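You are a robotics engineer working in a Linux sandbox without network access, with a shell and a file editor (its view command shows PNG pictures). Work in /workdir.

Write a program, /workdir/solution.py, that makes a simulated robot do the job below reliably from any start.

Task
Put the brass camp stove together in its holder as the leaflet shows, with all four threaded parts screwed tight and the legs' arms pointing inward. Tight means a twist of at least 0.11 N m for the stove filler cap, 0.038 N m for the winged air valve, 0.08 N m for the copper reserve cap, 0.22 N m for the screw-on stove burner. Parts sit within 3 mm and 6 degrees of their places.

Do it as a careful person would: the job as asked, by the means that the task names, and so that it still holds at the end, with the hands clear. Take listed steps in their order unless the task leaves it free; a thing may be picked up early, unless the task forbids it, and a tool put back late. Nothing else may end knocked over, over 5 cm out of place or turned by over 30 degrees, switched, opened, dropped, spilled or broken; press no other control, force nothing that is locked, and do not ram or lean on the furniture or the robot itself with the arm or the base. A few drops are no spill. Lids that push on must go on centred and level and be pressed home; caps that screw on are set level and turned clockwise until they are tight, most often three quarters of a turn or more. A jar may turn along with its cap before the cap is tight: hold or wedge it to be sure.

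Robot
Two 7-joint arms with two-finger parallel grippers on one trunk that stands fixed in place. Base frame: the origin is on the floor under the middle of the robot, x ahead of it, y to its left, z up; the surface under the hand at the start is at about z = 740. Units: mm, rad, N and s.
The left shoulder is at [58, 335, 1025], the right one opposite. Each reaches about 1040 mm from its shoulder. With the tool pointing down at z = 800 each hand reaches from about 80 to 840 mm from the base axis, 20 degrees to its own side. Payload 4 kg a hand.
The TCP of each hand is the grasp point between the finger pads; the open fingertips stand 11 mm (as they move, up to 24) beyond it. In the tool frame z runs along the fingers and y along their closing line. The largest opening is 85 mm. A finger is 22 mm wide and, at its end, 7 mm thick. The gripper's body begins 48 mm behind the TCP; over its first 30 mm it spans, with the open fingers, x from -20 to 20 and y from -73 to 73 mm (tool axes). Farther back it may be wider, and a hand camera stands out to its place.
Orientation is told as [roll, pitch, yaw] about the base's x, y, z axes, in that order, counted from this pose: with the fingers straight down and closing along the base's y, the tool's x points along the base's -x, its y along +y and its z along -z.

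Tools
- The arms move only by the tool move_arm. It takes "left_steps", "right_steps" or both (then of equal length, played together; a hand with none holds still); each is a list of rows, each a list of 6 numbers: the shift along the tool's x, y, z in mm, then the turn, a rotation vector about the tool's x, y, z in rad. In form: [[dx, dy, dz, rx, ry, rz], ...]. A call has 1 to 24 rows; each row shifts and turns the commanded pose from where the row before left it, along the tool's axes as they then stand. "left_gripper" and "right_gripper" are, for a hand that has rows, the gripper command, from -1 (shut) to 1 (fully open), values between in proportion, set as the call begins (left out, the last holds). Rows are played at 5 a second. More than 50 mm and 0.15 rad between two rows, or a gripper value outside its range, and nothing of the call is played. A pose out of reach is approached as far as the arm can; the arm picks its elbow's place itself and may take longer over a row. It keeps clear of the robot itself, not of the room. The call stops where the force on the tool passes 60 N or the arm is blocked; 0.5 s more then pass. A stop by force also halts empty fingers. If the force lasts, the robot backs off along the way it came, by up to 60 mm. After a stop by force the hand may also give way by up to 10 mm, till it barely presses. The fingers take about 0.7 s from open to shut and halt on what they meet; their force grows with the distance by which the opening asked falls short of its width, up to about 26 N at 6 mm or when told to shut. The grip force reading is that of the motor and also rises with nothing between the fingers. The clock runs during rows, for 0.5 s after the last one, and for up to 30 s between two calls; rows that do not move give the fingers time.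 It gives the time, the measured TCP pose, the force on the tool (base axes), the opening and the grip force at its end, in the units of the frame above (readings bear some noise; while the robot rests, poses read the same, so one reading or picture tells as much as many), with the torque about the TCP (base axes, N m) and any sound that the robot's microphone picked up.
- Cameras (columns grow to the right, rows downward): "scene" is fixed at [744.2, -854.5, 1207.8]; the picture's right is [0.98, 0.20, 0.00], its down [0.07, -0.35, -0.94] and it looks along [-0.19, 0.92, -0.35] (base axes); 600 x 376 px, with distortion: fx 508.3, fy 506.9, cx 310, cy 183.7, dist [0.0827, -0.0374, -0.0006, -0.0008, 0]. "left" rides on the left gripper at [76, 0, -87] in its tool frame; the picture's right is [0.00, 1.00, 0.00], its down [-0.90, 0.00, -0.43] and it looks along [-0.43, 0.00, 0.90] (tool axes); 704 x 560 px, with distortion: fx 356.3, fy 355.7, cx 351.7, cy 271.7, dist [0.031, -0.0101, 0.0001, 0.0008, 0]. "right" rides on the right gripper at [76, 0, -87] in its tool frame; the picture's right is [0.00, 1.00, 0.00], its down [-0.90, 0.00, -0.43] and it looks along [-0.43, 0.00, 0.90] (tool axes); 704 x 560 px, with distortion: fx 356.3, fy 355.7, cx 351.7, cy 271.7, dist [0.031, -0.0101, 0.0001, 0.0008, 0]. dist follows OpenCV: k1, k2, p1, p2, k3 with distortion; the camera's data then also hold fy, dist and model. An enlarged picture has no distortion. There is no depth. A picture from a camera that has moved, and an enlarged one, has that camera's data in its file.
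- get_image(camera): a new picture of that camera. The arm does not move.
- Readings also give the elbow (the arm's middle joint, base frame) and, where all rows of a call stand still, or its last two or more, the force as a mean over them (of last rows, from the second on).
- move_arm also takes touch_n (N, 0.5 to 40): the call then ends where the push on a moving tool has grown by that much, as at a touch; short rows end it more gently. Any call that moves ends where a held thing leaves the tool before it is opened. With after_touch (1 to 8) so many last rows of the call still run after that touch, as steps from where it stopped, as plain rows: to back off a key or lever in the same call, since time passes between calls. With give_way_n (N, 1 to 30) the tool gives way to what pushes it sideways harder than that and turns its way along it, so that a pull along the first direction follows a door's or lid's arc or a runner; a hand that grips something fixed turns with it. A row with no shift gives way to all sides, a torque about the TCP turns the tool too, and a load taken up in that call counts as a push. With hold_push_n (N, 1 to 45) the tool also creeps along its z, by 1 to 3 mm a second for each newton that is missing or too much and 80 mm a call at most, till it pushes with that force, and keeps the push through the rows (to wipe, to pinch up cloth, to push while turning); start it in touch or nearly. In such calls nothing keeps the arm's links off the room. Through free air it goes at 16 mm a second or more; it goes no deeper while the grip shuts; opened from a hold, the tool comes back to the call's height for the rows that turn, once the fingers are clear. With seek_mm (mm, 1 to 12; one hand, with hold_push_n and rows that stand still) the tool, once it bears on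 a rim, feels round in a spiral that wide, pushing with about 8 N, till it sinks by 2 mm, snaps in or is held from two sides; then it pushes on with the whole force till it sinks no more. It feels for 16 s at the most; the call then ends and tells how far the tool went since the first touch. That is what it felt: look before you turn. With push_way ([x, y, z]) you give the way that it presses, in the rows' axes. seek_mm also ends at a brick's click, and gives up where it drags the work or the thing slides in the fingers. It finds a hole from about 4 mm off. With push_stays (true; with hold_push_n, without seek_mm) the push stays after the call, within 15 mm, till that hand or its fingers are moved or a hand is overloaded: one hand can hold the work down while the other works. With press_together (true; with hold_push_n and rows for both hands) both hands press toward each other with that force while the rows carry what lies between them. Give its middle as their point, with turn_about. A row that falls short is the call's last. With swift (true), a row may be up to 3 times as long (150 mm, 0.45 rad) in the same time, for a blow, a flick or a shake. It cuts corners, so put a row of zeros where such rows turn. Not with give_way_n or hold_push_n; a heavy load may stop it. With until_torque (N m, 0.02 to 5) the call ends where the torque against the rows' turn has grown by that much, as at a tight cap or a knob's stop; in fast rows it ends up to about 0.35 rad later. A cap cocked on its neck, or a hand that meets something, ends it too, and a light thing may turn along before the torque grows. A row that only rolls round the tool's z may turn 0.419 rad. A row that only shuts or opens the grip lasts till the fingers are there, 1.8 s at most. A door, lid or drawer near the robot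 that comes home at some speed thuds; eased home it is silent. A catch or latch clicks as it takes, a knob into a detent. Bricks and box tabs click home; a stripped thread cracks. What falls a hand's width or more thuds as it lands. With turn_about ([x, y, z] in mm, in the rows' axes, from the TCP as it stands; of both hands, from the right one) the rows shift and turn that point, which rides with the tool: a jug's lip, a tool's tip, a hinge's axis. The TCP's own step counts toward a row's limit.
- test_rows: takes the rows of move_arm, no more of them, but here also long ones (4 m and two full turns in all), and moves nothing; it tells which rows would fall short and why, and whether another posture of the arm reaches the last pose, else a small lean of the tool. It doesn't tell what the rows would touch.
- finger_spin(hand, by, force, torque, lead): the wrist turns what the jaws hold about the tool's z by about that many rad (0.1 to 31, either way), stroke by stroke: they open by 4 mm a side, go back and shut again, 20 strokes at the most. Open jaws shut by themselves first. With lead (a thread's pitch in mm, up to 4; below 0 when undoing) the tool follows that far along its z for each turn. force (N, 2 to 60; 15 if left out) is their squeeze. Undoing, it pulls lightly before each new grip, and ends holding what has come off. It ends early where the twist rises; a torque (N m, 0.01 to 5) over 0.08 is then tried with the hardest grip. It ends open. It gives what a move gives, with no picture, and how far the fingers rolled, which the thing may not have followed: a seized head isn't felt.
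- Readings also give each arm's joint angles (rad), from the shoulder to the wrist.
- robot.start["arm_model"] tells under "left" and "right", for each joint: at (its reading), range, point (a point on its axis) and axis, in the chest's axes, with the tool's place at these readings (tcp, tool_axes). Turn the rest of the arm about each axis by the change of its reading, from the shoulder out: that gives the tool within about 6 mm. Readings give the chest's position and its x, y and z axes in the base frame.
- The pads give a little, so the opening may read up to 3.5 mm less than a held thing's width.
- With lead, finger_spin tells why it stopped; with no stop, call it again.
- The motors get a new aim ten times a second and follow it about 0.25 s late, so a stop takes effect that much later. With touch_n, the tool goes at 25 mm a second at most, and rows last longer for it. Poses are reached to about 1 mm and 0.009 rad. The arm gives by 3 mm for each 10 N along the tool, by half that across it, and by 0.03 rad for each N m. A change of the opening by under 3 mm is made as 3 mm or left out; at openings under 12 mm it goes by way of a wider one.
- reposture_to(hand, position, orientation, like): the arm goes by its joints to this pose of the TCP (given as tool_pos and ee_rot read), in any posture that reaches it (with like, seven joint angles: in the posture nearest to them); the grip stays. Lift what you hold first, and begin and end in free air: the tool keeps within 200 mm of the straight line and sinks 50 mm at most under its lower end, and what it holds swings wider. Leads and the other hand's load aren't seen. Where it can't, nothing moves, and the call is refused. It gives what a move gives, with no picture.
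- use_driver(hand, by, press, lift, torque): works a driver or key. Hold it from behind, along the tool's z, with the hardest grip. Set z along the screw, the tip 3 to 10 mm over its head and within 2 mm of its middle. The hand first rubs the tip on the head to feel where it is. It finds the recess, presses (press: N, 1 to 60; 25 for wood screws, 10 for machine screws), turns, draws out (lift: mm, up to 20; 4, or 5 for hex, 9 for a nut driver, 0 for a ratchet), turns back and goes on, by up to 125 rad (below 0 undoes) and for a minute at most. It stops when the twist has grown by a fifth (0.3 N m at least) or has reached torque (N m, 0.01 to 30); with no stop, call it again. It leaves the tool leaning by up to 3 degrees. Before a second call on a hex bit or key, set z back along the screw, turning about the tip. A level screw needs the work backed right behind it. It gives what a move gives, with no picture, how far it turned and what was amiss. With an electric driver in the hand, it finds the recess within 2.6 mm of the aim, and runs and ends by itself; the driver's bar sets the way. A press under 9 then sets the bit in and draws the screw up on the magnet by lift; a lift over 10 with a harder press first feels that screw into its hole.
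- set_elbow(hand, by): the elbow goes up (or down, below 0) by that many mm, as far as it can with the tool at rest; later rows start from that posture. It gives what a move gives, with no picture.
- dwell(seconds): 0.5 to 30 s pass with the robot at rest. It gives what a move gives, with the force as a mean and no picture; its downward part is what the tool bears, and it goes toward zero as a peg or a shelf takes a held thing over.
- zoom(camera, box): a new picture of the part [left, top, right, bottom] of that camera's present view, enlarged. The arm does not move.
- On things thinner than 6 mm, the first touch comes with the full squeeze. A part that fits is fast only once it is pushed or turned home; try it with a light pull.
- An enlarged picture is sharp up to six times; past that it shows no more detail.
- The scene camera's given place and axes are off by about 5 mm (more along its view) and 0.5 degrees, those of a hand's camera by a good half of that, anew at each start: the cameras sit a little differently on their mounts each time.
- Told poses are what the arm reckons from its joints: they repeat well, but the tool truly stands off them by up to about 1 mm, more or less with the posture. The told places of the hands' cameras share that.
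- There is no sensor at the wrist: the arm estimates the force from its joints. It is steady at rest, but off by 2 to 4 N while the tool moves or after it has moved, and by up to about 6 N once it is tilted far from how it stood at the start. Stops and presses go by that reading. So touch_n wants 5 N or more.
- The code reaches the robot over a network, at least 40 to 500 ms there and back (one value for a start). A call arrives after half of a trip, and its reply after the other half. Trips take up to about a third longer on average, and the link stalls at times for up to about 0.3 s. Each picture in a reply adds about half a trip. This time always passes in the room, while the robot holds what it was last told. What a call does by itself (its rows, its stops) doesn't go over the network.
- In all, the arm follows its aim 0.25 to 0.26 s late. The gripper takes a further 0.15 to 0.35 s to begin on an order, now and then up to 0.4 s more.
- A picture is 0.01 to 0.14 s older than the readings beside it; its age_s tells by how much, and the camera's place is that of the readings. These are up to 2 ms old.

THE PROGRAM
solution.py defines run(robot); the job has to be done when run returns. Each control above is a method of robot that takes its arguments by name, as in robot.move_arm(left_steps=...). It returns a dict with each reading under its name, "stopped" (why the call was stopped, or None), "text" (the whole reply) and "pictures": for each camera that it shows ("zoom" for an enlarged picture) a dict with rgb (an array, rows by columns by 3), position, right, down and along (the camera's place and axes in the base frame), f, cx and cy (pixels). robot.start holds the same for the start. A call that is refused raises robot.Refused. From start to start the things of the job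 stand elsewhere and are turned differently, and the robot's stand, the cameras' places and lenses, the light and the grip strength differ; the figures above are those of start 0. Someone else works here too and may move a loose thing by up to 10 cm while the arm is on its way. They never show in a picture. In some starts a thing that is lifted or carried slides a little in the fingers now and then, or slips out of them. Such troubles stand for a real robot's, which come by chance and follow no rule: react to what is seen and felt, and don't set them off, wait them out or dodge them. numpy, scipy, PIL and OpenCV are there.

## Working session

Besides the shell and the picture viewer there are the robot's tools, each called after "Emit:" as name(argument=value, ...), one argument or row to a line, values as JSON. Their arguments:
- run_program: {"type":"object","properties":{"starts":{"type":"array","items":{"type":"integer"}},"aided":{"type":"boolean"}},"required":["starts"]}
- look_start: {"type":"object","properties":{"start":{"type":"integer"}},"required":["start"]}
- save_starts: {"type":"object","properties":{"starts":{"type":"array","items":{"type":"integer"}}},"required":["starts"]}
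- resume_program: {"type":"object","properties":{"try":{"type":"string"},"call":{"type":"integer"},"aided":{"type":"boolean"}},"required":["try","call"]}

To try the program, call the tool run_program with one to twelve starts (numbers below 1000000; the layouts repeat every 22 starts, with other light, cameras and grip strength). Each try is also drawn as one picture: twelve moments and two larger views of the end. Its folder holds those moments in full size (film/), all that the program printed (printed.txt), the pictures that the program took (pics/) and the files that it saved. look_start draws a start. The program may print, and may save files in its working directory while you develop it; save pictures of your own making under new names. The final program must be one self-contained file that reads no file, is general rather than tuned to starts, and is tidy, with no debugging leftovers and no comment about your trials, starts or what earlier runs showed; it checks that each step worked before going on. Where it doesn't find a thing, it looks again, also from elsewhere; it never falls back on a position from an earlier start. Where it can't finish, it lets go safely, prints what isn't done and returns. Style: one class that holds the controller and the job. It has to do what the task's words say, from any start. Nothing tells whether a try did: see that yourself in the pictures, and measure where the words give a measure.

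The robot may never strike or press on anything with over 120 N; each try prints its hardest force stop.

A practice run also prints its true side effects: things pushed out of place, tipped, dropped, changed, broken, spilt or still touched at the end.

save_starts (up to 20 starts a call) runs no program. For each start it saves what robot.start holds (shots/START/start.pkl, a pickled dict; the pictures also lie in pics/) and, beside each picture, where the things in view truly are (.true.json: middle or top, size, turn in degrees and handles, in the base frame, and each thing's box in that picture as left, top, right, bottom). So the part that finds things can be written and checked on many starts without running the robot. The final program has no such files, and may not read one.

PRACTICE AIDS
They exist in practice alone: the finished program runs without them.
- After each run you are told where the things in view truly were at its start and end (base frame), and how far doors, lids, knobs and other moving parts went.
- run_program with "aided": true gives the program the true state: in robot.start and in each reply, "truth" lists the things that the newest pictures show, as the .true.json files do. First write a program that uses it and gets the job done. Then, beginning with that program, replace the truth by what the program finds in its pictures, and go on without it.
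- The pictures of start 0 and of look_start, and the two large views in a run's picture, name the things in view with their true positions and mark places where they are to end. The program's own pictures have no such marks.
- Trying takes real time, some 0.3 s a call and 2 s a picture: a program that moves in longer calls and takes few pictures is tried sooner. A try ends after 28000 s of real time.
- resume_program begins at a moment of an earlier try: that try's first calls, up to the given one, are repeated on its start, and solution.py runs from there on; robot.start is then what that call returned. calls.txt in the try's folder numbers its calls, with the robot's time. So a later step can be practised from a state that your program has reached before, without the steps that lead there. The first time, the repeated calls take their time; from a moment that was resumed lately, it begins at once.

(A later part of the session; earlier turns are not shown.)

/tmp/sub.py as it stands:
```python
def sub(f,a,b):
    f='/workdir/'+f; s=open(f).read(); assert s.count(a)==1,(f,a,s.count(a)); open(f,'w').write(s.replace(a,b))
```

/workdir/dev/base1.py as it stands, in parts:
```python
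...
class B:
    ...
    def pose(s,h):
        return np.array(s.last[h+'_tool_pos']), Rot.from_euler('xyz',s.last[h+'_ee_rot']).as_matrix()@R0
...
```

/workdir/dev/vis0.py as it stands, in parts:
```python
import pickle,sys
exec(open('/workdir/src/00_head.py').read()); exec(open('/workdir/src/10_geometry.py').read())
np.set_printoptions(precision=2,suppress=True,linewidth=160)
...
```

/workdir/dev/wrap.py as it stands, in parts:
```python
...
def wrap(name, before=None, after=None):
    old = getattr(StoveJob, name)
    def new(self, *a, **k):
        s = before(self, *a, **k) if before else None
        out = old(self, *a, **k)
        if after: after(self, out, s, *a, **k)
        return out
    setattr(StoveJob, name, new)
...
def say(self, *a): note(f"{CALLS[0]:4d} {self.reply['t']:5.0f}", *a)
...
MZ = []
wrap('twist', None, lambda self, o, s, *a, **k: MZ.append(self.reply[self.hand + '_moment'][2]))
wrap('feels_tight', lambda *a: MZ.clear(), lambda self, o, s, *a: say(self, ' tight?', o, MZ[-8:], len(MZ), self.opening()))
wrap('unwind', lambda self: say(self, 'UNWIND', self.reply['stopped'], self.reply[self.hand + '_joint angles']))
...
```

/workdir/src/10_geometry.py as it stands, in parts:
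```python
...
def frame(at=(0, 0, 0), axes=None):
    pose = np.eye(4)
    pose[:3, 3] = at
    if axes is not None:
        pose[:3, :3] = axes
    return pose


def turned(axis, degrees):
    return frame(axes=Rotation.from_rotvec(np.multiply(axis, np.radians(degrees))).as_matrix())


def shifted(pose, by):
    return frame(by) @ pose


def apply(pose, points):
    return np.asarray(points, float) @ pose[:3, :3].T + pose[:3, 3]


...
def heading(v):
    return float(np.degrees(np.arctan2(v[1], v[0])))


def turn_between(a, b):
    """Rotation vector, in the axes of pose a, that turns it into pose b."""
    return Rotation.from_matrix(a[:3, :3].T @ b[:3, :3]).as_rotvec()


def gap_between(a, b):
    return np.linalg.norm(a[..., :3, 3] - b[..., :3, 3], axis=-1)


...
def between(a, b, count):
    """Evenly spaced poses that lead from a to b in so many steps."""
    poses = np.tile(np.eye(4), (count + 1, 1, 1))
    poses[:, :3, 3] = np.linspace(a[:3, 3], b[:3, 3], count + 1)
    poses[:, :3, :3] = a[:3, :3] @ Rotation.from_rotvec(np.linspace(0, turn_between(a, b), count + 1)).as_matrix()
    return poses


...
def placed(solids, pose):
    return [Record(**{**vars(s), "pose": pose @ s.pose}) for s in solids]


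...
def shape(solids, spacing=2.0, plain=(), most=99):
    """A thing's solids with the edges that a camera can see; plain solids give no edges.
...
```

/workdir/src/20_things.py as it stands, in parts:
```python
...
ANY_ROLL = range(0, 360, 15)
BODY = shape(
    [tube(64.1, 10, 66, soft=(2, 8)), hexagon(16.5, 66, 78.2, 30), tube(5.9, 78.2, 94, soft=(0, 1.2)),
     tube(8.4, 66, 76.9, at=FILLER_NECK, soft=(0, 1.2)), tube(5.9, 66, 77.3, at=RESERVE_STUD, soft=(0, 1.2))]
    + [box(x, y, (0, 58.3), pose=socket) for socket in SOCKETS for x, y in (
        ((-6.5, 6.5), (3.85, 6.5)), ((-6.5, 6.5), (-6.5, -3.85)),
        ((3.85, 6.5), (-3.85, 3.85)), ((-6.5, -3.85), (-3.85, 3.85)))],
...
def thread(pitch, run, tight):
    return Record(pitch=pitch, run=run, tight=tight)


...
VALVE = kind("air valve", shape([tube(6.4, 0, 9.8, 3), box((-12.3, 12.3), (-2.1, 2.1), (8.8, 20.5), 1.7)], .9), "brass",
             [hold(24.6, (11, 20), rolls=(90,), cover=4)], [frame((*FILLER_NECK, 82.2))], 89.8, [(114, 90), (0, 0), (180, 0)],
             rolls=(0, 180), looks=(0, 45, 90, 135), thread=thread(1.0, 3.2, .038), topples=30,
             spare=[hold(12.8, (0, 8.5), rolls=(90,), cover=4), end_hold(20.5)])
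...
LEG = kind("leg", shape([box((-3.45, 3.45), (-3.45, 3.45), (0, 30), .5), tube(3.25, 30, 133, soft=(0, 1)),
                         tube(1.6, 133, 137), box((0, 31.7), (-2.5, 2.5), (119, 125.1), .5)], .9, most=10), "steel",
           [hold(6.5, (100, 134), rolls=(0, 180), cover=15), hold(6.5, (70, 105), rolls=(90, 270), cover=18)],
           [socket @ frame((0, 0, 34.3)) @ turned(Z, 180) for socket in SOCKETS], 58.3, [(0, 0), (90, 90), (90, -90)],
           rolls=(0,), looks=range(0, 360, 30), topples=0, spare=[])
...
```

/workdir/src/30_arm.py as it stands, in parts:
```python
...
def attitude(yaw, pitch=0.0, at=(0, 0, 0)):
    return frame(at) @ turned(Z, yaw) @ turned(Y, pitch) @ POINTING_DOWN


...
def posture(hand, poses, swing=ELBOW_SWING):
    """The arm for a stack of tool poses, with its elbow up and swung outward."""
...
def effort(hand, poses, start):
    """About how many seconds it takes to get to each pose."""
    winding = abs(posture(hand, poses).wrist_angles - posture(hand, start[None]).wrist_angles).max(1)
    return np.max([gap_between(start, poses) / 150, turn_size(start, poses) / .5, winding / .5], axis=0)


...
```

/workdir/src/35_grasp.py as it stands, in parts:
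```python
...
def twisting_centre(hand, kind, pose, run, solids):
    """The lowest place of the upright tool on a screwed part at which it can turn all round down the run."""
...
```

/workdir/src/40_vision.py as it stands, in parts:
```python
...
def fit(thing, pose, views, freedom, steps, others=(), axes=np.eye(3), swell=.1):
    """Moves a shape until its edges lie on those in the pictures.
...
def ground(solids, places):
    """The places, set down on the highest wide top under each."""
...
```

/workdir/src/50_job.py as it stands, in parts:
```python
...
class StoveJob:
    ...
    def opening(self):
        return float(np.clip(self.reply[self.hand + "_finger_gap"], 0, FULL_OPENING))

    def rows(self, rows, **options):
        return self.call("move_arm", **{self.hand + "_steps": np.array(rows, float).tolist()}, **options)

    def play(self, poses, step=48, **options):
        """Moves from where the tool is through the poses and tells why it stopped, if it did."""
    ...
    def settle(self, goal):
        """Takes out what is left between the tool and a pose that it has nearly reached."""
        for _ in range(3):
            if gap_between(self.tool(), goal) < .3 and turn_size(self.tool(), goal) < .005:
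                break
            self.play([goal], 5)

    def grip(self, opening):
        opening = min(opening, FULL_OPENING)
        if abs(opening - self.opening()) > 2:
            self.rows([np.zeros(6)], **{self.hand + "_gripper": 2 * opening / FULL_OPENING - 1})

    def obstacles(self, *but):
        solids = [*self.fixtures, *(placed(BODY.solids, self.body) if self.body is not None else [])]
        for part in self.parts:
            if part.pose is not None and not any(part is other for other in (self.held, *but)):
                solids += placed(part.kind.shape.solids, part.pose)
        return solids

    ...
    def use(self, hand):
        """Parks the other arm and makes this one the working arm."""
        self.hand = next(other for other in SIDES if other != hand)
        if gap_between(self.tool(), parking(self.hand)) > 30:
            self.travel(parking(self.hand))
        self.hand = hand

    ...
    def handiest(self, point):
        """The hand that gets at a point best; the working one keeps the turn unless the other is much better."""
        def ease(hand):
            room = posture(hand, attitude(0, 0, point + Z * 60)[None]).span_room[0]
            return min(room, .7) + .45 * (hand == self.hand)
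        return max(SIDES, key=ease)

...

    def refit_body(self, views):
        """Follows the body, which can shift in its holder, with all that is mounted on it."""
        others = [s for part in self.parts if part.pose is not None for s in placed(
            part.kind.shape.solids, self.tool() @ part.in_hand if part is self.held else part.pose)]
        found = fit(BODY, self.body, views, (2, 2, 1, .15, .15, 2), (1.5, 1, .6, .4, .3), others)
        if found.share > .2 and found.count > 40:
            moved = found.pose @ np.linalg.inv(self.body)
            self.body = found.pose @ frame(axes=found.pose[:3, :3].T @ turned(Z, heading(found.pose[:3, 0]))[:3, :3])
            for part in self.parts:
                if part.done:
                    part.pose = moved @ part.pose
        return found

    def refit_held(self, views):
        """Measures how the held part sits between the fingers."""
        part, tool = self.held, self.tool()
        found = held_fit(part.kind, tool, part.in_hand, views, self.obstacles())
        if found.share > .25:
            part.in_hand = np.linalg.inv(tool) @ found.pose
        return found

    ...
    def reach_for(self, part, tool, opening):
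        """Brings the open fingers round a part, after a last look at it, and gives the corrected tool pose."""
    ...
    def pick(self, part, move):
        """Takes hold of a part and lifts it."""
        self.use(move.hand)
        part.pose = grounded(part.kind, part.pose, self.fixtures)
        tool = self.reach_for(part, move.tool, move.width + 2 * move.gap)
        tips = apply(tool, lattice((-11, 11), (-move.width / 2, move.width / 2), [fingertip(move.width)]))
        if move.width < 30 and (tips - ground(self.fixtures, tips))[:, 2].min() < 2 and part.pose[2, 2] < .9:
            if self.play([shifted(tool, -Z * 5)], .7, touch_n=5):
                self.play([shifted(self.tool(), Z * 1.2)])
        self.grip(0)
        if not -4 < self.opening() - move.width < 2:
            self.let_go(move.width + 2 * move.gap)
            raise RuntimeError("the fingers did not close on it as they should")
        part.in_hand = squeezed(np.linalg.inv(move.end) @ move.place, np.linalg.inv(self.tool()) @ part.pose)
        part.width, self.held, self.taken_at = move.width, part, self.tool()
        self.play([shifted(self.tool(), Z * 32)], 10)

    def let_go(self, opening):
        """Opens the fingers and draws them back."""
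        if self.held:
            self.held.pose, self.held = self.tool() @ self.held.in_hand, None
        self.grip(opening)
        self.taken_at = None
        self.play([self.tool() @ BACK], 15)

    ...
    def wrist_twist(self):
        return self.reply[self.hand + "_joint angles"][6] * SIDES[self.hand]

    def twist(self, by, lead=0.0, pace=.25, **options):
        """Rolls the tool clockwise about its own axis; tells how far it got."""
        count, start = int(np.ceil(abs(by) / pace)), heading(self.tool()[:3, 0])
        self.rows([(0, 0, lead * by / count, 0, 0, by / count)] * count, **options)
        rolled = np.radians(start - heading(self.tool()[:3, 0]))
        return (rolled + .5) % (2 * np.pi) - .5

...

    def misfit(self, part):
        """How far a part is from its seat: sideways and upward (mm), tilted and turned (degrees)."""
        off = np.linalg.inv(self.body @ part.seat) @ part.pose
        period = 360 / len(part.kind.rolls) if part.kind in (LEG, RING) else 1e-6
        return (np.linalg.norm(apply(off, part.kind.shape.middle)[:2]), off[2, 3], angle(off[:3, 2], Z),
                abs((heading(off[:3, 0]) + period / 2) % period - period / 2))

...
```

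```bash
cd /workdir; export OMP_NUM_THREADS=1 OPENBLAS_NUM_THREADS=1; cp -r src dev/src_v2; cat > /tmp/p2.py <<'E'
exec(open('/tmp/sub.py').read())
J='src/50_job.py'
s=open('/workdir/'+J).read()
def swap(a,b,new):
    global s
    i=s.index(a); j=s.index(b,i); s=s[:i]+new+s[j:]
swap('    def refit_body','    def refit_held','''    def refit_body(self, views):
        """Follows the body, which can shift a little in its holder, with all that is mounted on it."""
        others = [s for part in self.parts if part.pose is not None for s in placed(
            part.kind.shape.solids, self.tool() @ part.in_hand if part is self.held else part.pose)]
        near, far = (fit(BODY, self.body, views, (2, 2, 0, 0, 0, 2), steps, others)
                     for steps in ((.5, .4, .3), (1.5, 1, .6, .4, .3)))
        found = far if far.share > near.share + .04 else near
        if found.share > .2 and found.count > 40:
            body = found.pose if gap_between(found.pose, self.body) > 1.8 else between(self.body, found.pose, 2)[1]
            for part in self.parts:
                if part.done:
                    part.pose = body @ np.linalg.inv(self.body) @ part.pose
            self.body = body
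        return found

''')
swap('        if move.width < 30 and (tips','            if self.play([shifted(tool, -Z * 5)]','''        if move.width < 30 and (tips - ground(self.fixtures, tips))[:, 2].min() < 2:
''')
swap('        part.width, self.held, self.taken_at','    def let_go','''        part.width, self.held = move.width, part
        if part.kind is LEG and part.pose[2, 2] > .99:
            self.settle(plumb(part.pose, 10) @ np.linalg.inv(part.in_hand))
        self.taken_at = self.tool()
        self.play([shifted(self.tool(), Z * 32)], 10)

''')
s=s.replace('''"""Takes hold of a part and lifts it."""''','''"""Takes hold of a part and lifts it; a leg is first stood upright, lest it jam in its hole."""''')
swap('    def twist(','    def misfit','''    def wrist_moment(self):
        return self.reply[self.hand + "_moment"][2]

    def twist(self, by, lead=0.0, pace=.25, **options):
        """Rolls the tool clockwise about its own axis; tells how far it got."""
        count, start = int(np.ceil(abs(by) / pace)), heading(self.tool()[:3, 0])
        self.rows([(0, 0, lead * by / count, 0, 0, by / count)] * count, **options)
        rolled = np.radians(start - heading(self.tool()[:3, 0]))
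        return (rolled + .5) % (2 * np.pi) - .5

    def regrip(self, centre, opening, turn, period):
        """Opens, winds the wrist back by turn and as many periods as it can, and shuts; gives the idle moment."""
        self.grip(opening)
        turn -= period * np.floor((self.wrist_twist() + turn + 2.4) / period)
        goal = attitude(heading(-self.tool()[:3, 0]) - np.degrees(turn), 0, centre)
        if abs(turn) > .2:
            self.twist(turn, pace=.4)
        self.play([goal], 5)
        idle = self.wrist_moment()
        self.grip(0)
        return idle

    def twist_borne(self, kind, steps, idle):
        """Turns on by small steps until the part resists well, opens, and gives the twist that this took off."""
        felt = [idle]
        for _ in range(steps):
            self.twist(.035 if kind is VALVE else .07, pace=.04)
            felt.append(self.wrist_moment())
            if felt[-1] > np.median(felt[:-1]) + kind.thread.tight + .28:
                break
        self.grip(self.opening() + 10)
        return felt[-1] - self.wrist_moment()

    def screw(self, part):
        """Turns a part that sits on its thread clockwise and tells whether it got tight.

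        The pads slip on a round cap well above the twist asked for. The valve is run down by the ends of
        its wing, where they slip too, and is then tightened by the wing's faces.
        """
        kind, width, winged = part.kind, part.kind.holds[0].width, part.kind is VALVE
        self.use(self.handiest(part.pose[:3, 3]))
        part.pose = plumb(part.pose)
        above, lead = max(self.misfit(part)[1], 0), kind.thread.pitch / (2 * np.pi)
        centre = twisting_centre(self.hand, kind, part.pose, above, self.obstacles(part))
        yaws = heading(part.pose[:3, 1]) + np.array([0, 180]) if winged else ANY_ROLL
        tools = np.array([attitude(yaw, 0, centre) for yaw in yaws])
        arm = posture(self.hand, tools)
        tool = tools[np.argmin(abs(arm.wrist_angles[:, 2] + 1.3) + effort(self.hand, tools, self.tool()) / 4)]
        centre, idle = self.reach_for(part, tool, width + 10)[:3, 3], self.wrist_moment()
        self.grip(0)
        self.rows([(0, 0, 1, 0, 0, 0)])
        rolled, blind, tight = 0, (above + (-1 if winged else 1)) / lead, False
        while not tight and rolled < above / lead + 16:
            here = centre - Z * min(rolled * lead + .7, above + .3)
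            if self.wrist_twist() > 1.7 or self.opening() > width + 4:
                idle = self.regrip(here, width + 10, 0, np.pi if winged else .1)
            stroke = min(2.4 - self.wrist_twist(), 1.25 if winged else 4.8)
            if rolled < blind:
                rolled += max(self.twist(min(stroke, max(blind - rolled, .5)), lead), .3)
            else:
                rolled += max(self.twist(stroke, lead, until_torque=.24), .3)
            flipped = self.opening() < width - 4
            if flipped and not winged:
                break
            if winged and (self.reply["stopped"] or flipped):
                idle = self.regrip(here, width + 10, 0 if flipped else 1.15, np.pi)
                tight = self.twist_borne(kind, 42 if flipped else 20, idle) > kind.thread.tight + .15
                if not tight:
                    self.regrip(here, width + 10, np.pi / 2, np.pi)
            elif self.reply["stopped"]:
                tight = self.twist_borne(kind, 4, idle) > kind.thread.tight + .02
        part.pose = frame(part.pose[:3, 3] - Z * above) @ turned(Z, heading(self.tool()[:3, 0]))
        self.let_go(width + 10)
        return tight

''')
open('/workdir/'+J,'w').write(s)
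sub('src/10_geometry.py','def turn_between(a, b):','''def plumb(pose, pivot=0):
    """The pose stood upright about the point at this height on its axis."""
    return frame(apply(pose, Z * pivot) - Z * pivot) @ turned(Z, heading(pose[:3, 0]))


def turn_between(a, b):''')
sub('dev/wrap.py',"wrap('feels_tight', lambda *a: MZ.clear(), lambda self, o, s, *a: say(self, ' tight?', o, MZ[-8:], len(MZ), self.opening()))",
 "wrap('twist_borne', lambda *a: MZ.clear(), lambda self, o, s, k, n, idle: say(self, f' borne {o:.2f} idle {idle} open {self.wrist_moment()}', MZ[-6:], len(MZ)))\nwrap('screw', None, lambda self, o, s, p: say(self, ' tight?', o))")
E
python /tmp/p2.py; cat dev/resume.py; grep -n "== reserve" runs/025_start35/log.txt; cat build.sh
```

```text
"""resume.py RUN CALL [extra python]: writes dev/r.py with the state embedded."""
import sys,pickle,zlib,base64
S=pickle.load(open(f'/workdir/runs/{sys.argv[1]}/states.pkl','rb')); c=int(sys.argv[2])
open('/workdir/dev/r.py','w').write(f"RESUME = {base64.b64encode(zlib.compress(pickle.dumps((c,S[c])))).decode()!r}\n"+'\n'.join(sys.argv[3:])+'\n')
29: 102   260 == reserve cap real 793
72: 263   562 == reserve cap real 1160
81: 290   604 == reserve cap real 1213
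99: 389   816 == reserve cap real 1498
115: 451   938 == reserve cap real 1650
#!/bin/sh
# build.sh [dev files...]
cd /workdir; cat src/[0-8]*.py "$@" > solution.py; python3 -m py_compile solution.py
```

```bash
cd /workdir; ls; wc -l src/*; cat build.sh; cat src/50_job.py
```

```text
__pycache__
build.sh
dev
pics
runs
shots
solution.py
src
start0
   12 src/00_head.py
  219 src/10_geometry.py
  123 src/20_things.py
  235 src/30_arm.py
  187 src/35_grasp.py
  463 src/40_vision.py
  636 src/50_job.py
 1875 total
#!/bin/sh
# build.sh [dev files...]
cd /workdir; cat src/[0-8]*.py "$@" > solution.py; python3 -m py_compile solution.py


# ---------------------------------------------------------------- the job

class StoveJob:
    """Works with one arm at a time and keeps track of where everything is.

    A step that goes wrong raises RuntimeError; the part is then looked for and tried again.
    """

    def __init__(self, robot):
        self.robot, self.reply = robot, dict(robot.start)
        self.hand, self.still, self.held, self.taken_at, self.aim = "left", True, None, None, np.eye(4)
        self.lenses = {camera: make_view(robot.start["pictures"][camera]) for camera in CAMERAS}
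        self.mounts = {camera: np.linalg.inv(self.carrier(camera)) @ self.lenses[camera].pose for camera in CAMERAS}
        self.offsets = {camera: np.zeros(3) for camera in CAMERAS}
        self.whites = {camera: np.zeros(3) for camera in CAMERAS}
        self.body, self.fixtures, self.marks = None, [], np.zeros((0, 3))
        self.parts = [Record(kind=kind, seat=kind.seats[ORDER[:i].count(kind)], pose=None, last=None, leads=[],
                             failures=[], moves=0, done=False) for i, kind in enumerate(ORDER)]

    # ------------------------------------------------------------ moving

    def call(self, control, **arguments):
        try:
            self.reply.update(getattr(self.robot, control)(**arguments))
        except self.robot.Refused as refusal:
            raise RuntimeError(f"{control} was refused: {refusal}") from refusal
        self.still = control in ("dwell", "zoom")
        if self.held and self.opening() < self.held.width - 4.5:
            part, self.held = self.held, None
            part.pose, part.last = None, self.tool()[:3, 3]
            raise RuntimeError("it slipped in the fingers")
        return self.reply["stopped"]

    def carrier(self, camera):
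        """The pose, as the robot tells it, of what a camera is fixed to: a hand's tool or the base."""
        if camera not in SIDES:
            return np.eye(4)
        axes = Rotation.from_euler("xyz", self.reply[camera + "_ee_rot"]).as_matrix()
        return frame(self.reply[camera + "_tool_pos"], axes) @ POINTING_DOWN

    def tool(self):
        return shifted(self.carrier(self.hand), self.offsets[self.hand])

    def opening(self):
        return float(np.clip(self.reply[self.hand + "_finger_gap"], 0, FULL_OPENING))

    def rows(self, rows, **options):
        return self.call("move_arm", **{self.hand + "_steps": np.array(rows, float).tolist()}, **options)

    def play(self, poses, step=48, **options):
        """Moves from where the tool is through the poses and tells why it stopped, if it did."""
        rows = []
        for start, goal in zip([self.tool(), *poses], poses):
            count = int(max(gap_between(start, goal) / step, turn_size(start, goal) / .146)) + 1
            way = between(start, goal, count)
            rows += [[*(np.linalg.inv(a) @ b)[:3, 3], *turn_between(a, b)] for a, b in zip(way, way[1:])]
        for first in range(0, len(rows), 24):
            if self.rows(rows[first:first + 24], **options):
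                break
        return self.reply["stopped"]

    def settle(self, goal):
        """Takes out what is left between the tool and a pose that it has nearly reached."""
        for _ in range(3):
            if gap_between(self.tool(), goal) < .3 and turn_size(self.tool(), goal) < .005:
                break
            self.play([goal], 5)

    def grip(self, opening):
        opening = min(opening, FULL_OPENING)
        if abs(opening - self.opening()) > 2:
            self.rows([np.zeros(6)], **{self.hand + "_gripper": 2 * opening / FULL_OPENING - 1})

    def obstacles(self, *but):
        solids = [*self.fixtures, *(placed(BODY.solids, self.body) if self.body is not None else [])]
        for part in self.parts:
            if part.pose is not None and not any(part is other for other in (self.held, *but)):
                solids += placed(part.kind.shape.solids, part.pose)
        return solids

    def balls(self):
        balls = hand_balls(self.opening())
        return np.vstack([balls, load_balls(self.held.kind, self.held.in_hand)]) if self.held else balls

    def travel(self, goal):
        """Goes to a pose in free air along a way that is clear of everything known."""
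        self.aim = goal
        for attempt in range(3):
            joints = self.reply[self.hand + "_joint angles"]
            if attempt > bool(self.held) or (min(joints[1], joints[5]) < 0 and not self.held):
                self.unwind()
            way = route(self.hand, self.tool(), goal, self.balls(), self.obstacles(), bool(self.held))
            if way is None:
                raise RuntimeError("there is no clear way")
            self.play(way)
            if gap_between(self.tool(), goal) < 6 and turn_size(self.tool(), goal) < .04:
                return
        raise RuntimeError("the arm did not get there")

    def unwind(self):
        """Brings an arm that is wound up back into the posture that the routes are planned for."""
        high = raised(self.hand, self.tool(), max(1080 - self.tool()[2, 3], 0))
        self.play(route(self.hand, self.tool(), high, self.balls(), self.obstacles(), False) or [high])
        goal = parking(self.hand)
        self.call("reposture_to", hand=self.hand, position=goal[:3, 3].tolist(),
                  orientation=Rotation.from_matrix((goal @ POINTING_DOWN)[:3, :3]).as_euler("xyz").tolist(),
                  like=posture(self.hand, goal[None]).joints[0].tolist())

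    def use(self, hand):
        """Parks the other arm and makes this one the working arm."""
        self.hand = next(other for other in SIDES if other != hand)
        if gap_between(self.tool(), parking(self.hand)) > 30:
            self.travel(parking(self.hand))
        self.hand = hand

    # ------------------------------------------------------------ looking

    def snap(self, camera, box):
        if not self.still:
            self.call("dwell", seconds=.5)
        self.call("zoom", camera=camera, box=[int(round(v)) for v in box])
        view = make_view(self.reply["pictures"]["zoom"], placed(hand_solids(self.opening()), self.tool()))
        view.camera, view.carrier = camera, self.carrier(camera)
        return self.corrected(view)

    def corrected(self, view):
        """The picture with what has been learnt about its camera applied."""
        view.pose = shifted(view.carrier, self.offsets[view.camera]) @ self.mounts[view.camera]
        view.white = self.whites[view.camera]
        return view

    def look(self, point, radius, camera=None):
        """An enlarged picture of what lies within radius of the point, by the working hand or another camera."""
        camera = camera or self.hand
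        lens = self.lenses[camera]
        p = apply(np.linalg.inv(self.carrier(camera) @ self.mounts[camera]), point - self.offsets[camera])
        half = lens.size * np.clip(radius * lens.f[0] / max(p[2], 50) / lens.size[1], 1 / 12, 1 / 2)
        corner = np.clip(p[:2] / max(p[2], 50) * lens.f + lens.centre - half, 0, lens.size - 2 * half)
        return self.snap(camera, [*corner, *(corner + 2 * half)])

    def side_view(self, pose, kind):
        """The scene camera's picture of the stove and of a part on or over it."""
        top = max(apply(pose, kind.shape.points)[:, 2].max(), self.body[2, 3] + 100)
        return self.look((*self.body[:2, 3], (top + self.body[2, 3]) / 2 + 10), (top - self.body[2, 3]) / 2 + 25, "scene")

    def look_round(self, points, radius, backs, count, but=(), lowest=0, **wishes):
        """Yields pictures of the points from several sides; the hand stays above any part that is not yet found."""
        if any(part.pose is None for part in self.parts):
            lowest = max(lowest, TABLE + 135)
        poses = standpoints(self.hand, points.mean(0), backs, self.balls(), self.obstacles(), lowest)
        for pose in pick_standpoints(self.hand, poses, self.tool(), points, self.obstacles(*but), count + 2, **wishes):
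            if count:
                try:
                    self.travel(pose)
                except RuntimeError:
                    continue
                count -= 1
                yield self.look(points.mean(0), radius)

    def overview(self, hand):
        """Pictures of the whole table from well above all that stands on it."""
        self.use(hand)
        width, height = self.lenses[hand].size
        for x, pitch, share in ((540, -28, 1), (420, 12, .57), (560, 0, .57), (700, -18, .57)):
            self.travel(attitude(0, pitch, (x, 10 + 160 * SIDES[hand], 1060)))
            for left in sorted({0, 1 - share}):
                yield self.snap(hand, [left * width, 0, (left + share) * width, share * height])

    def scan(self, middles):
        """Pictures of the table round each of these places, from two or three sides."""
        for middle in middles:
            self.use(self.handiest(middle))
            yield from self.look_round(middle + lattice((-80, 0, 80), (-80, 0, 80), [15]), 170, (190, 250, 310),
                                       2 if len(middles) > 1 else 3, lowest=925)

    def calibrate(self, hand, earlier):
        """Learns from the fingers and the stove's body how a hand's camera sits; tells where that hand finds the body."""
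        self.use(hand)
        points = apply(self.body, [(0, 0, 100), (30, 0, 80), (-30, 0, 80)])
        views = list(self.look_round(points, 105, (110, 170, 260), 4, lowest=925, twist=.8))
        body = self.body
        self.mounts[hand] = by_fingers = mount_by_fingers([self.lenses[hand], *earlier, *views], self.mounts[hand])
        for _ in range(2):
            body, self.mounts[hand] = calibrate([self.corrected(view) for view in views], body, by_fingers)
        if fit(BODY, body, views, (1, 1, 1, .2, .2, 1), (.8, .5)).share < .3:
            raise LookupError("the stove's body was not found")
        return body

    def calibrate_scene(self):
        view = self.look(self.body[:3, 3] + Z * 45, 90, "scene")
        seen = search(BODY_IN_HOLDER, [self.body], lattice(spread(30, 2), spread(30, 2)) @ view.pose[:3, :3].T, [view], 2)
        seen = fit(BODY, seen[0].pose, [view], (6, 6, 6, .4, .4, .4), (2, 1.5, 1, .7, .5, .4))
        self.mounts["scene"] = self.body @ np.linalg.inv(seen.pose) @ view.pose

    def survey_stove(self):
        """Finds the stove's body and the leaflet, calibrates the cameras and gives the pictures from above."""
        for view in self.lenses.values():
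            view.white = greyest(view.levels[3].reshape(-1, 3))
        views = [view for hand in SIDES for view in self.overview(hand)]
        for view in views:
            view.white = self.lenses[view.camera].white
        every = [*self.lenses.values(), *views]
        self.body = find_large(BODY_IN_HOLDER, "brass", BODY_FOOT, every)[0].pose
        ring = np.array([apply(self.body @ turned(Z, at), (radius, 0, -9))
                         for radius in (130, 160, 190) for at in range(0, 360, 6)])
        for camera, lens in self.lenses.items():
            own = [lens, *(view for view in views if view.camera == camera)]
            greys = [colours(view, ring, 2)[shows(view, ring, self.obstacles())] + view.white for view in own]
            self.whites[camera] = lens.white = greyest(np.vstack(greys))
        every = [*self.lenses.values(), *map(self.corrected, views)]
        leaflet = find_large(LEAFLET, "paper", TABLE, every, self.obstacles(), 6)[0].pose
        self.fixtures = [s for x, y in ((8, -8), (-8, -8)) for s in placed(LEAFLET.solids, leaflet @ frame((x, y, 0)))]
        self.fixtures += placed(HOLDER.solids, self.body)
        bodies = {hand: self.calibrate(hand, [view for view in views if view.camera == hand]) for hand in reversed(SIDES)}
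        self.body = between(*bodies.values(), 2)[1]
        self.body[2, 3] = BODY_FOOT
        self.offsets.update({hand: (self.body - body)[:3, 3] for hand, body in bodies.items()})
        self.fixtures[-len(HOLDER.solids):] = placed(HOLDER.solids, self.body)
        self.marks = apply(self.body, HOLDER.points)
        self.calibrate_scene()
        return [self.corrected(view) for view in views if view.f[0] > 1.2 * self.lenses[view.camera].f[0]]

    def survey_board(self, board, fittings, views):
        """Finds a wooden board and which way round it lies."""
        pose = find_large(board, "wood", TABLE, views, self.obstacles())[0].pose
        pose = max(pose, pose @ turned(Z, 180),
                   key=lambda each: fit(fittings, each, views, (2, 2, 0, 0, 0, 1), (1.5, 1, .6)).share)
        self.fixtures += placed(board.solids + fittings.solids, pose)
        self.marks = np.vstack([self.marks, apply(pose, board.points)])
        return pose

    def survey(self):
        """Finds the stove, what stands round it and all the loose parts."""
        views = self.survey_stove()
        rack = self.survey_board(RACK, RACK_FITTINGS, views)
        self.survey_board(BOARD, BOARD_FITTINGS, views)
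        area = chart(views, self.body[:3, 3], 470, self.obstacles())
        self.fixtures += heaps(area)
        for part, block in zip([part for part in self.parts if part.kind is LEG], LEG_BLOCKS):
            part.pose = rack @ block
        for kind in (RING, BURNER, CUP, WINDSHIELD, OUTER, INNER, VALVE, RESERVE, FILLER):
            part = self.parts[ORDER.index(kind)]
            part.leads = [each.pose for each in hunt(kind, area, self.marks, self.obstacles())]
            self.locate(part)

    def handiest(self, point):
        """The hand that gets at a point best; the working one keeps the turn unless the other is much better."""
        def ease(hand):
            room = posture(hand, attitude(0, 0, point + Z * 60)[None]).span_room[0]
            return min(room, .7) + .45 * (hand == self.hand)
        return max(SIDES, key=ease)

    def inspect(self, part, pose):
        """Looks closely at where a part should be and gives the best fit of it there."""
        kind, middle = part.kind, apply(pose, part.kind.shape.middle)
        self.use(self.handiest(middle))
        points = middle + lattice((-.4, .4), (-.4, .4), [.2]) * kind.size
        views, others, found = [], self.obstacles(part), Record(pose=pose, score=0)
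        for view in self.look_round(points, kind.size + 22, kind.size + np.array([85, 130, 175]), 3, [part],
                                    axis=Z if kind is LEG else pose[:3, 2]):
            views.append(view)
            if len(views) > 1:
                found = closest_fit(kind, pose, views, others)
                if found.score > .48 and found.sure:
                    break
        if found.score > .3 and gap_between(found.pose, self.body @ part.seat) < 25:
< truncated lines 291-371 >
...f.grip(min(opening, self.opening()))
        self.travel(tool @ BACK)
        self.grip(opening)
        view = self.look(apply(part.pose, kind.shape.middle), kind.size + 14)
        found = fit(kind.shape, part.pose, [view], (2, 2, .6, .3, .3, 2 * (len(kind.rolls) < 7 or part.pose[2, 2] < .9)),
                    (1.2, .8, .5, .3, .25), self.obstacles(part))
        if found.share < .25 or gap_between(found.pose, part.pose) > 4:
            raise RuntimeError("it is no longer where it was")
        tool, part.pose = found.pose @ np.linalg.inv(part.pose) @ tool, found.pose
        self.play([tool @ frame((0, 0, -30))], 10)
        self.play([tool], 4, touch_n=7)
        if gap_between(self.tool(), tool) > 3:
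            self.play([tool @ BACK], 15)
            raise RuntimeError("the fingers met something on the way to it")
        self.settle(tool)
        return tool

    def pick(self, part, move):
        """Takes hold of a part and lifts it; a leg is first stood upright, lest it jam in its hole."""
        self.use(move.hand)
        part.pose = grounded(part.kind, part.pose, self.fixtures)
        tool = self.reach_for(part, move.tool, move.width + 2 * move.gap)
        tips = apply(tool, lattice((-11, 11), (-move.width / 2, move.width / 2), [fingertip(move.width)]))
        if move.width < 30 and (tips - ground(self.fixtures, tips))[:, 2].min() < 2:
            if self.play([shifted(tool, -Z * 5)], .7, touch_n=5):
                self.play([shifted(self.tool(), Z * 1.2)])
        self.grip(0)
        if not -4 < self.opening() - move.width < 2:
            self.let_go(move.width + 2 * move.gap)
            raise RuntimeError("the fingers did not close on it as they should")
        part.in_hand = squeezed(np.linalg.inv(move.end) @ move.place, np.linalg.inv(self.tool()) @ part.pose)
        part.width, self.held = move.width, part
        if part.kind is LEG and part.pose[2, 2] > .99:
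            self.settle(plumb(part.pose, 10) @ np.linalg.inv(part.in_hand))
        self.taken_at = self.tool()
        self.play([shifted(self.tool(), Z * 32)], 10)

    def let_go(self, opening):
        """Opens the fingers and draws them back."""
        if self.held:
            self.held.pose, self.held = self.tool() @ self.held.in_hand, None
        self.grip(opening)
        self.taken_at = None
        self.play([self.tool() @ BACK], 15)

    def holding(self, move, place):
        """The tool pose that brings the held part to a place, turned about its axis as the move had it."""
        tool = place @ np.linalg.inv(self.held.in_hand)
        if self.held.kind.thread or len(self.held.kind.rolls) > 2 or not move.goal.final:
            rolls = range(0, 360, 3) if self.held.kind.thread and move.goal.final else self.held.kind.rolls
            tools = [place @ turned(Z, roll) @ np.linalg.inv(self.held.in_hand) for roll in rolls]
            tool = min(tools, key=lambda each: turn_size(each, move.end))
        return tool

    def has_room(self, tool):
        return clearance(self.hand, tool[None], hand_balls(self.opening()), self.obstacles())[0] > -.7

    def set_down(self, tool, opening):
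        """Lowers what the fingers hold until it rests, about at this tool pose, and lets go."""
        self.travel(shifted(tool, Z * 25))
        if not self.play([shifted(tool, Z * 5)], 10, touch_n=7):
            self.play([shifted(tool, -Z * 4)], .8, touch_n=5)
        self.let_go(opening)

    def put_aside(self, move):
        """Sets the held part down on the table, for a better grasp; as planned if it has turned too far in the hand."""
        kind = self.held.kind
        self.travel(shifted(move.end, Z * 28))
        self.refit_held([self.look(apply(self.tool() @ self.held.in_hand, kind.shape.middle), kind.size + 18)])
        tool = self.holding(move, move.place)
        fits = self.has_room(shifted(tool, Z * 3)) and posture(self.hand, tool[None]).slack[0] > 0
        self.set_down(tool if fits else move.end, move.width + 2 * move.gap)

    def put_on(self, move):
        """Sets the held part on its seat; where it catches on the rim, it feels round for the way in."""
        part, kind = self.held, self.held.kind
        on_body = np.linalg.inv(self.body) @ move.place
        for seek in (3, 4, 6):
            self.travel(shifted(self.holding(move, self.body @ on_body), Z * move.goal.rise))
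            pose = self.tool() @ part.in_hand
            views = [self.look((2 * apply(pose, kind.shape.middle) + self.body[:3, 3] + Z * 66) / 3, 75),
                     self.side_view(pose, kind)]
            self.refit_held(views)
            self.refit_body(views)
            tool = self.holding(move, self.body @ on_body)
            if not self.has_room(tool):
                raise RuntimeError("the hand has no room the way it holds it")
            above = shifted(tool, Z * (kind.mouth + 3 - on_body[2, 3]))
            if not self.play([above], 10, touch_n=7):
                self.settle(above)
                self.play([shifted(tool, -Z * 3)], 2 if move.goal.rise < 40 else 4, touch_n=5)
            if self.tool()[2, 3] - tool[2, 3] > 2.2:
                self.rows(np.zeros((3, 6)), hold_push_n=8, seek_mm=seek, push_way=(-self.tool()[2, :3]).tolist())
                x, y, z = (self.tool() - tool)[:3, 3]
                tool = shifted(tool, np.array([x, y, 0]) / max(np.hypot(x, y), 1))
                self.play([shifted(tool, Z * (z + .5))], 2)
                self.play([shifted(tool, -Z * 3)], 2, touch_n=5)
            if self.tool()[2, 3] - tool[2, 3] < 3:
                return self.let_go(move.width + 2 * move.gap)
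            self.play([shifted(self.tool(), Z * (above[2, 3] + 5 - self.tool()[2, 3]))], 4)
        raise RuntimeError("it does not go onto its seat")

    def straighten(self, part):
        """Pinches the arm of a leg that stands in its socket, which turns it inward, and presses the leg home."""
        self.use(self.handiest(part.pose[:3, 3]))
        seat = self.body @ part.seat
        above = max(self.misfit(part)[1], 0)
        middle = apply(seat, (19, 0, 115 + above + fingertip(5)))
        tools = np.array([attitude(heading(seat[:3, 0]) + way, 0, middle) for way in (0, 180)])
        tool = tools[np.argmin(effort(self.hand, tools, self.tool()) + 99 * (posture(self.hand, tools).slack < .03))]
        self.grip(28)
        self.travel(tool @ BACK)
        self.play([tool], 5, touch_n=7)
        self.settle(tool)
        self.grip(0)
        self.play([shifted(tool, -Z * (above + 1))], 1.5, touch_n=5)
        self.let_go(24)

    def wrist_twist(self):
        return self.reply[self.hand + "_joint angles"][6] * SIDES[self.hand]

    def wrist_moment(self):
        return self.reply[self.hand + "_moment"][2]

    def twist(self, by, lead=0.0, pace=.25, **options):
        """Rolls the tool clockwise about its own axis; tells how far it got."""
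        count, start = int(np.ceil(abs(by) / pace)), heading(self.tool()[:3, 0])
        self.rows([(0, 0, lead * by / count, 0, 0, by / count)] * count, **options)
        rolled = np.radians(start - heading(self.tool()[:3, 0]))
        return (rolled + .5) % (2 * np.pi) - .5

    def regrip(self, centre, opening, turn, period):
        """Opens, winds the wrist back by turn and as many periods as it can, and shuts; gives the idle moment."""
        self.grip(opening)
        turn -= period * np.floor((self.wrist_twist() + turn + 2.4) / period)
        goal = attitude(heading(-self.tool()[:3, 0]) - np.degrees(turn), 0, centre)
        if abs(turn) > .2:
            self.twist(turn, pace=.4)
        self.play([goal], 5)
        idle = self.wrist_moment()
        self.grip(0)
        return idle

    def twist_borne(self, kind, steps, idle):
        """Turns on by small steps until the part resists well, opens, and gives the twist that this took off."""
        felt = [idle]
        for _ in range(steps):
            self.twist(.035 if kind is VALVE else .07, pace=.04)
            felt.append(self.wrist_moment())
            if felt[-1] > np.median(felt[:-1]) + kind.thread.tight + .28:
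                break
        self.grip(self.opening() + 10)
        return felt[-1] - self.wrist_moment()

    def screw(self, part):
        """Turns a part that sits on its thread clockwise and tells whether it got tight.

        The pads slip on a round cap well above the twist asked for. The valve is run down by the ends of
        its wing, where they slip too, and is then tightened by the wing's faces.
        """
        kind, width, winged = part.kind, part.kind.holds[0].width, part.kind is VALVE
        self.use(self.handiest(part.pose[:3, 3]))
        part.pose = plumb(part.pose)
        above, lead = max(self.misfit(part)[1], 0), kind.thread.pitch / (2 * np.pi)
        centre = twisting_centre(self.hand, kind, part.pose, above, self.obstacles(part))
        yaws = heading(part.pose[:3, 1]) + np.array([0, 180]) if winged else ANY_ROLL
        tools = np.array([attitude(yaw, 0, centre) for yaw in yaws])
        arm = posture(self.hand, tools)
        tool = tools[np.argmin(abs(arm.wrist_angles[:, 2] + 1.3) + effort(self.hand, tools, self.tool()) / 4)]
        centre, idle = self.reach_for(part, tool, width + 10)[:3, 3], self.wrist_moment()
        self.grip(0)
        self.rows([(0, 0, 1, 0, 0, 0)])
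        rolled, blind, tight = 0, (above + (-1 if winged else 1)) / lead, False
        while not tight and rolled < above / lead + 16:
            here = centre - Z * min(rolled * lead + .7, above + .3)
            if self.wrist_twist() > 1.7 or self.opening() > width + 4:
                idle = self.regrip(here, width + 10, 0, np.pi if winged else .1)
            stroke = min(2.4 - self.wrist_twist(), 1.25 if winged else 4.8)
            if rolled < blind:
                rolled += max(self.twist(min(stroke, max(blind - rolled, .5)), lead), .3)
            else:
                rolled += max(self.twist(stroke, lead, until_torque=.24), .3)
            flipped = self.opening() < width - 4
            if flipped and not winged:
                break
            if winged and (self.reply["stopped"] or flipped):
                idle = self.regrip(here, width + 10, 0 if flipped else 1.15, np.pi)
                tight = self.twist_borne(kind, 42 if flipped else 20, idle) > kind.thread.tight + .15
                if not tight:
                    self.regrip(here, width + 10, np.pi / 2, np.pi)
            elif self.reply["stopped"]:
                tight = self.twist_borne(kind, 4, idle) > kind.thread.tight + .02
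        part.pose = frame(part.pose[:3, 3] - Z * above) @ turned(Z, heading(self.tool()[:3, 0]))
        self.let_go(width + 10)
        return tight

    def misfit(self, part):
        """How far a part is from its seat: sideways and upward (mm), tilted and turned (degrees)."""
        off = np.linalg.inv(self.body @ part.seat) @ part.pose
        period = 360 / len(part.kind.rolls) if part.kind in (LEG, RING) else 1e-6
        return (np.linalg.norm(apply(off, part.kind.shape.middle)[:2]), off[2, 3], angle(off[:3, 2], Z),
                abs((heading(off[:3, 0]) + period / 2) % period - period / 2))

    def seated(self, part):
        aside, above, tilt, turn = self.misfit(part)
        return aside < 2.6 and abs(above) < 2.5 and tilt < 5 and turn < 4.5

    def recover(self):
        """After a setback: sets down what is still between the fingers and draws the hand clear."""
        if self.taken_at is not None and self.opening() > 2:
            try:
                self.set_down(self.taken_at, self.opening() + 10)
            except RuntimeError:
                if self.opening() > 2:
                    self.play([shifted(self.tool(), -Z * (self.tool()[2, 3] - TABLE))], 5, touch_n=5)
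        if self.held or self.opening() < 2 or self.reply[self.hand + "_grasp_force"] > 8:
            self.let_go(self.opening() + 12)
        self.taken_at = None

    def advance(self, part):
        """Moves a loose part onto its seat, or one step toward that."""
        move = self.plan(part, self.obstacles(part), 18 + 6 * part.moves)
        if move is None:
            raise RuntimeError("there is no way to take hold of it")
        self.pick(part, move)
        part.moves += 1
        (self.put_on if move.goal.final else self.put_aside)(move)

    def mount(self, part):
        """Brings one part onto its seat and tightens it, with a look at it after every move."""
        kind, screwed = part.kind, 0
        for _ in range(18):
            try:
                self.locate(part)
                aside, above, tilt, _ = self.misfit(part)
                if (screwed > 1 and above < 1.3) if kind.thread else self.seated(part):
                    part.done = True
                    return
                if screwed > 4:
                    break
                if kind.thread and (screwed or aside < 2.8 and above < kind.thread.run + 2.5 and tilt < 6):
                    screwed += 1 + self.screw(part)
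                elif kind is LEG and aside < 6 and above < 18 and tilt < 8:
                    self.straighten(part)
                else:
                    self.advance(part)
            except RuntimeError as setback:
                print(f"Setback with the {kind.name}: {setback}.")
                part.failures.append((self.hand, self.aim))
                self.recover()
        raise LookupError(f"the {kind.name} could not be brought onto its seat")

    def review(self):
        """Looks over the finished stove and notes any outer part that has left its seat."""
        self.use(self.handiest(self.body[:3, 3]))
        points = apply(self.body, lattice((-50, 50), (-50, 50), [175]))
        views = list(self.look_round(points, 125, (150, 210), 2)) + [self.side_view(self.parts[-1].pose, RING)]
        self.refit_body(views)
        for part in self.parts:
            if part.kind in (WINDSHIELD, LEG, RING):
                found = fit(part.kind.shape, part.pose, views, (2, 2, 2, 2, 2, 3), (1.5, 1, .6, .4), self.obstacles(part))
                part.pose = found.pose
                part.done = found.share > .2 and self.seated(part)

    def withdraw(self):
        """Lets go of everything and parks both arms."""
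        try:
            self.recover()
            for hand in SIDES:
                self.use(hand)
        except RuntimeError as setback:
            print(f"The arms could not be parked: {setback}.")

    def run(self):
        try:
            self.survey()
            for part in self.parts:
                self.mount(part)
            self.review()
        except (LookupError, RuntimeError) as trouble:
            print(f"Stopped: {trouble}.")
        self.withdraw()
        missing = [part.kind.name for part in self.parts if not part.done]
        print("Not done: " + ", ".join(missing) + "." if missing else "The stove is put together.")


def run(robot):
    StoveJob(robot).run()
```

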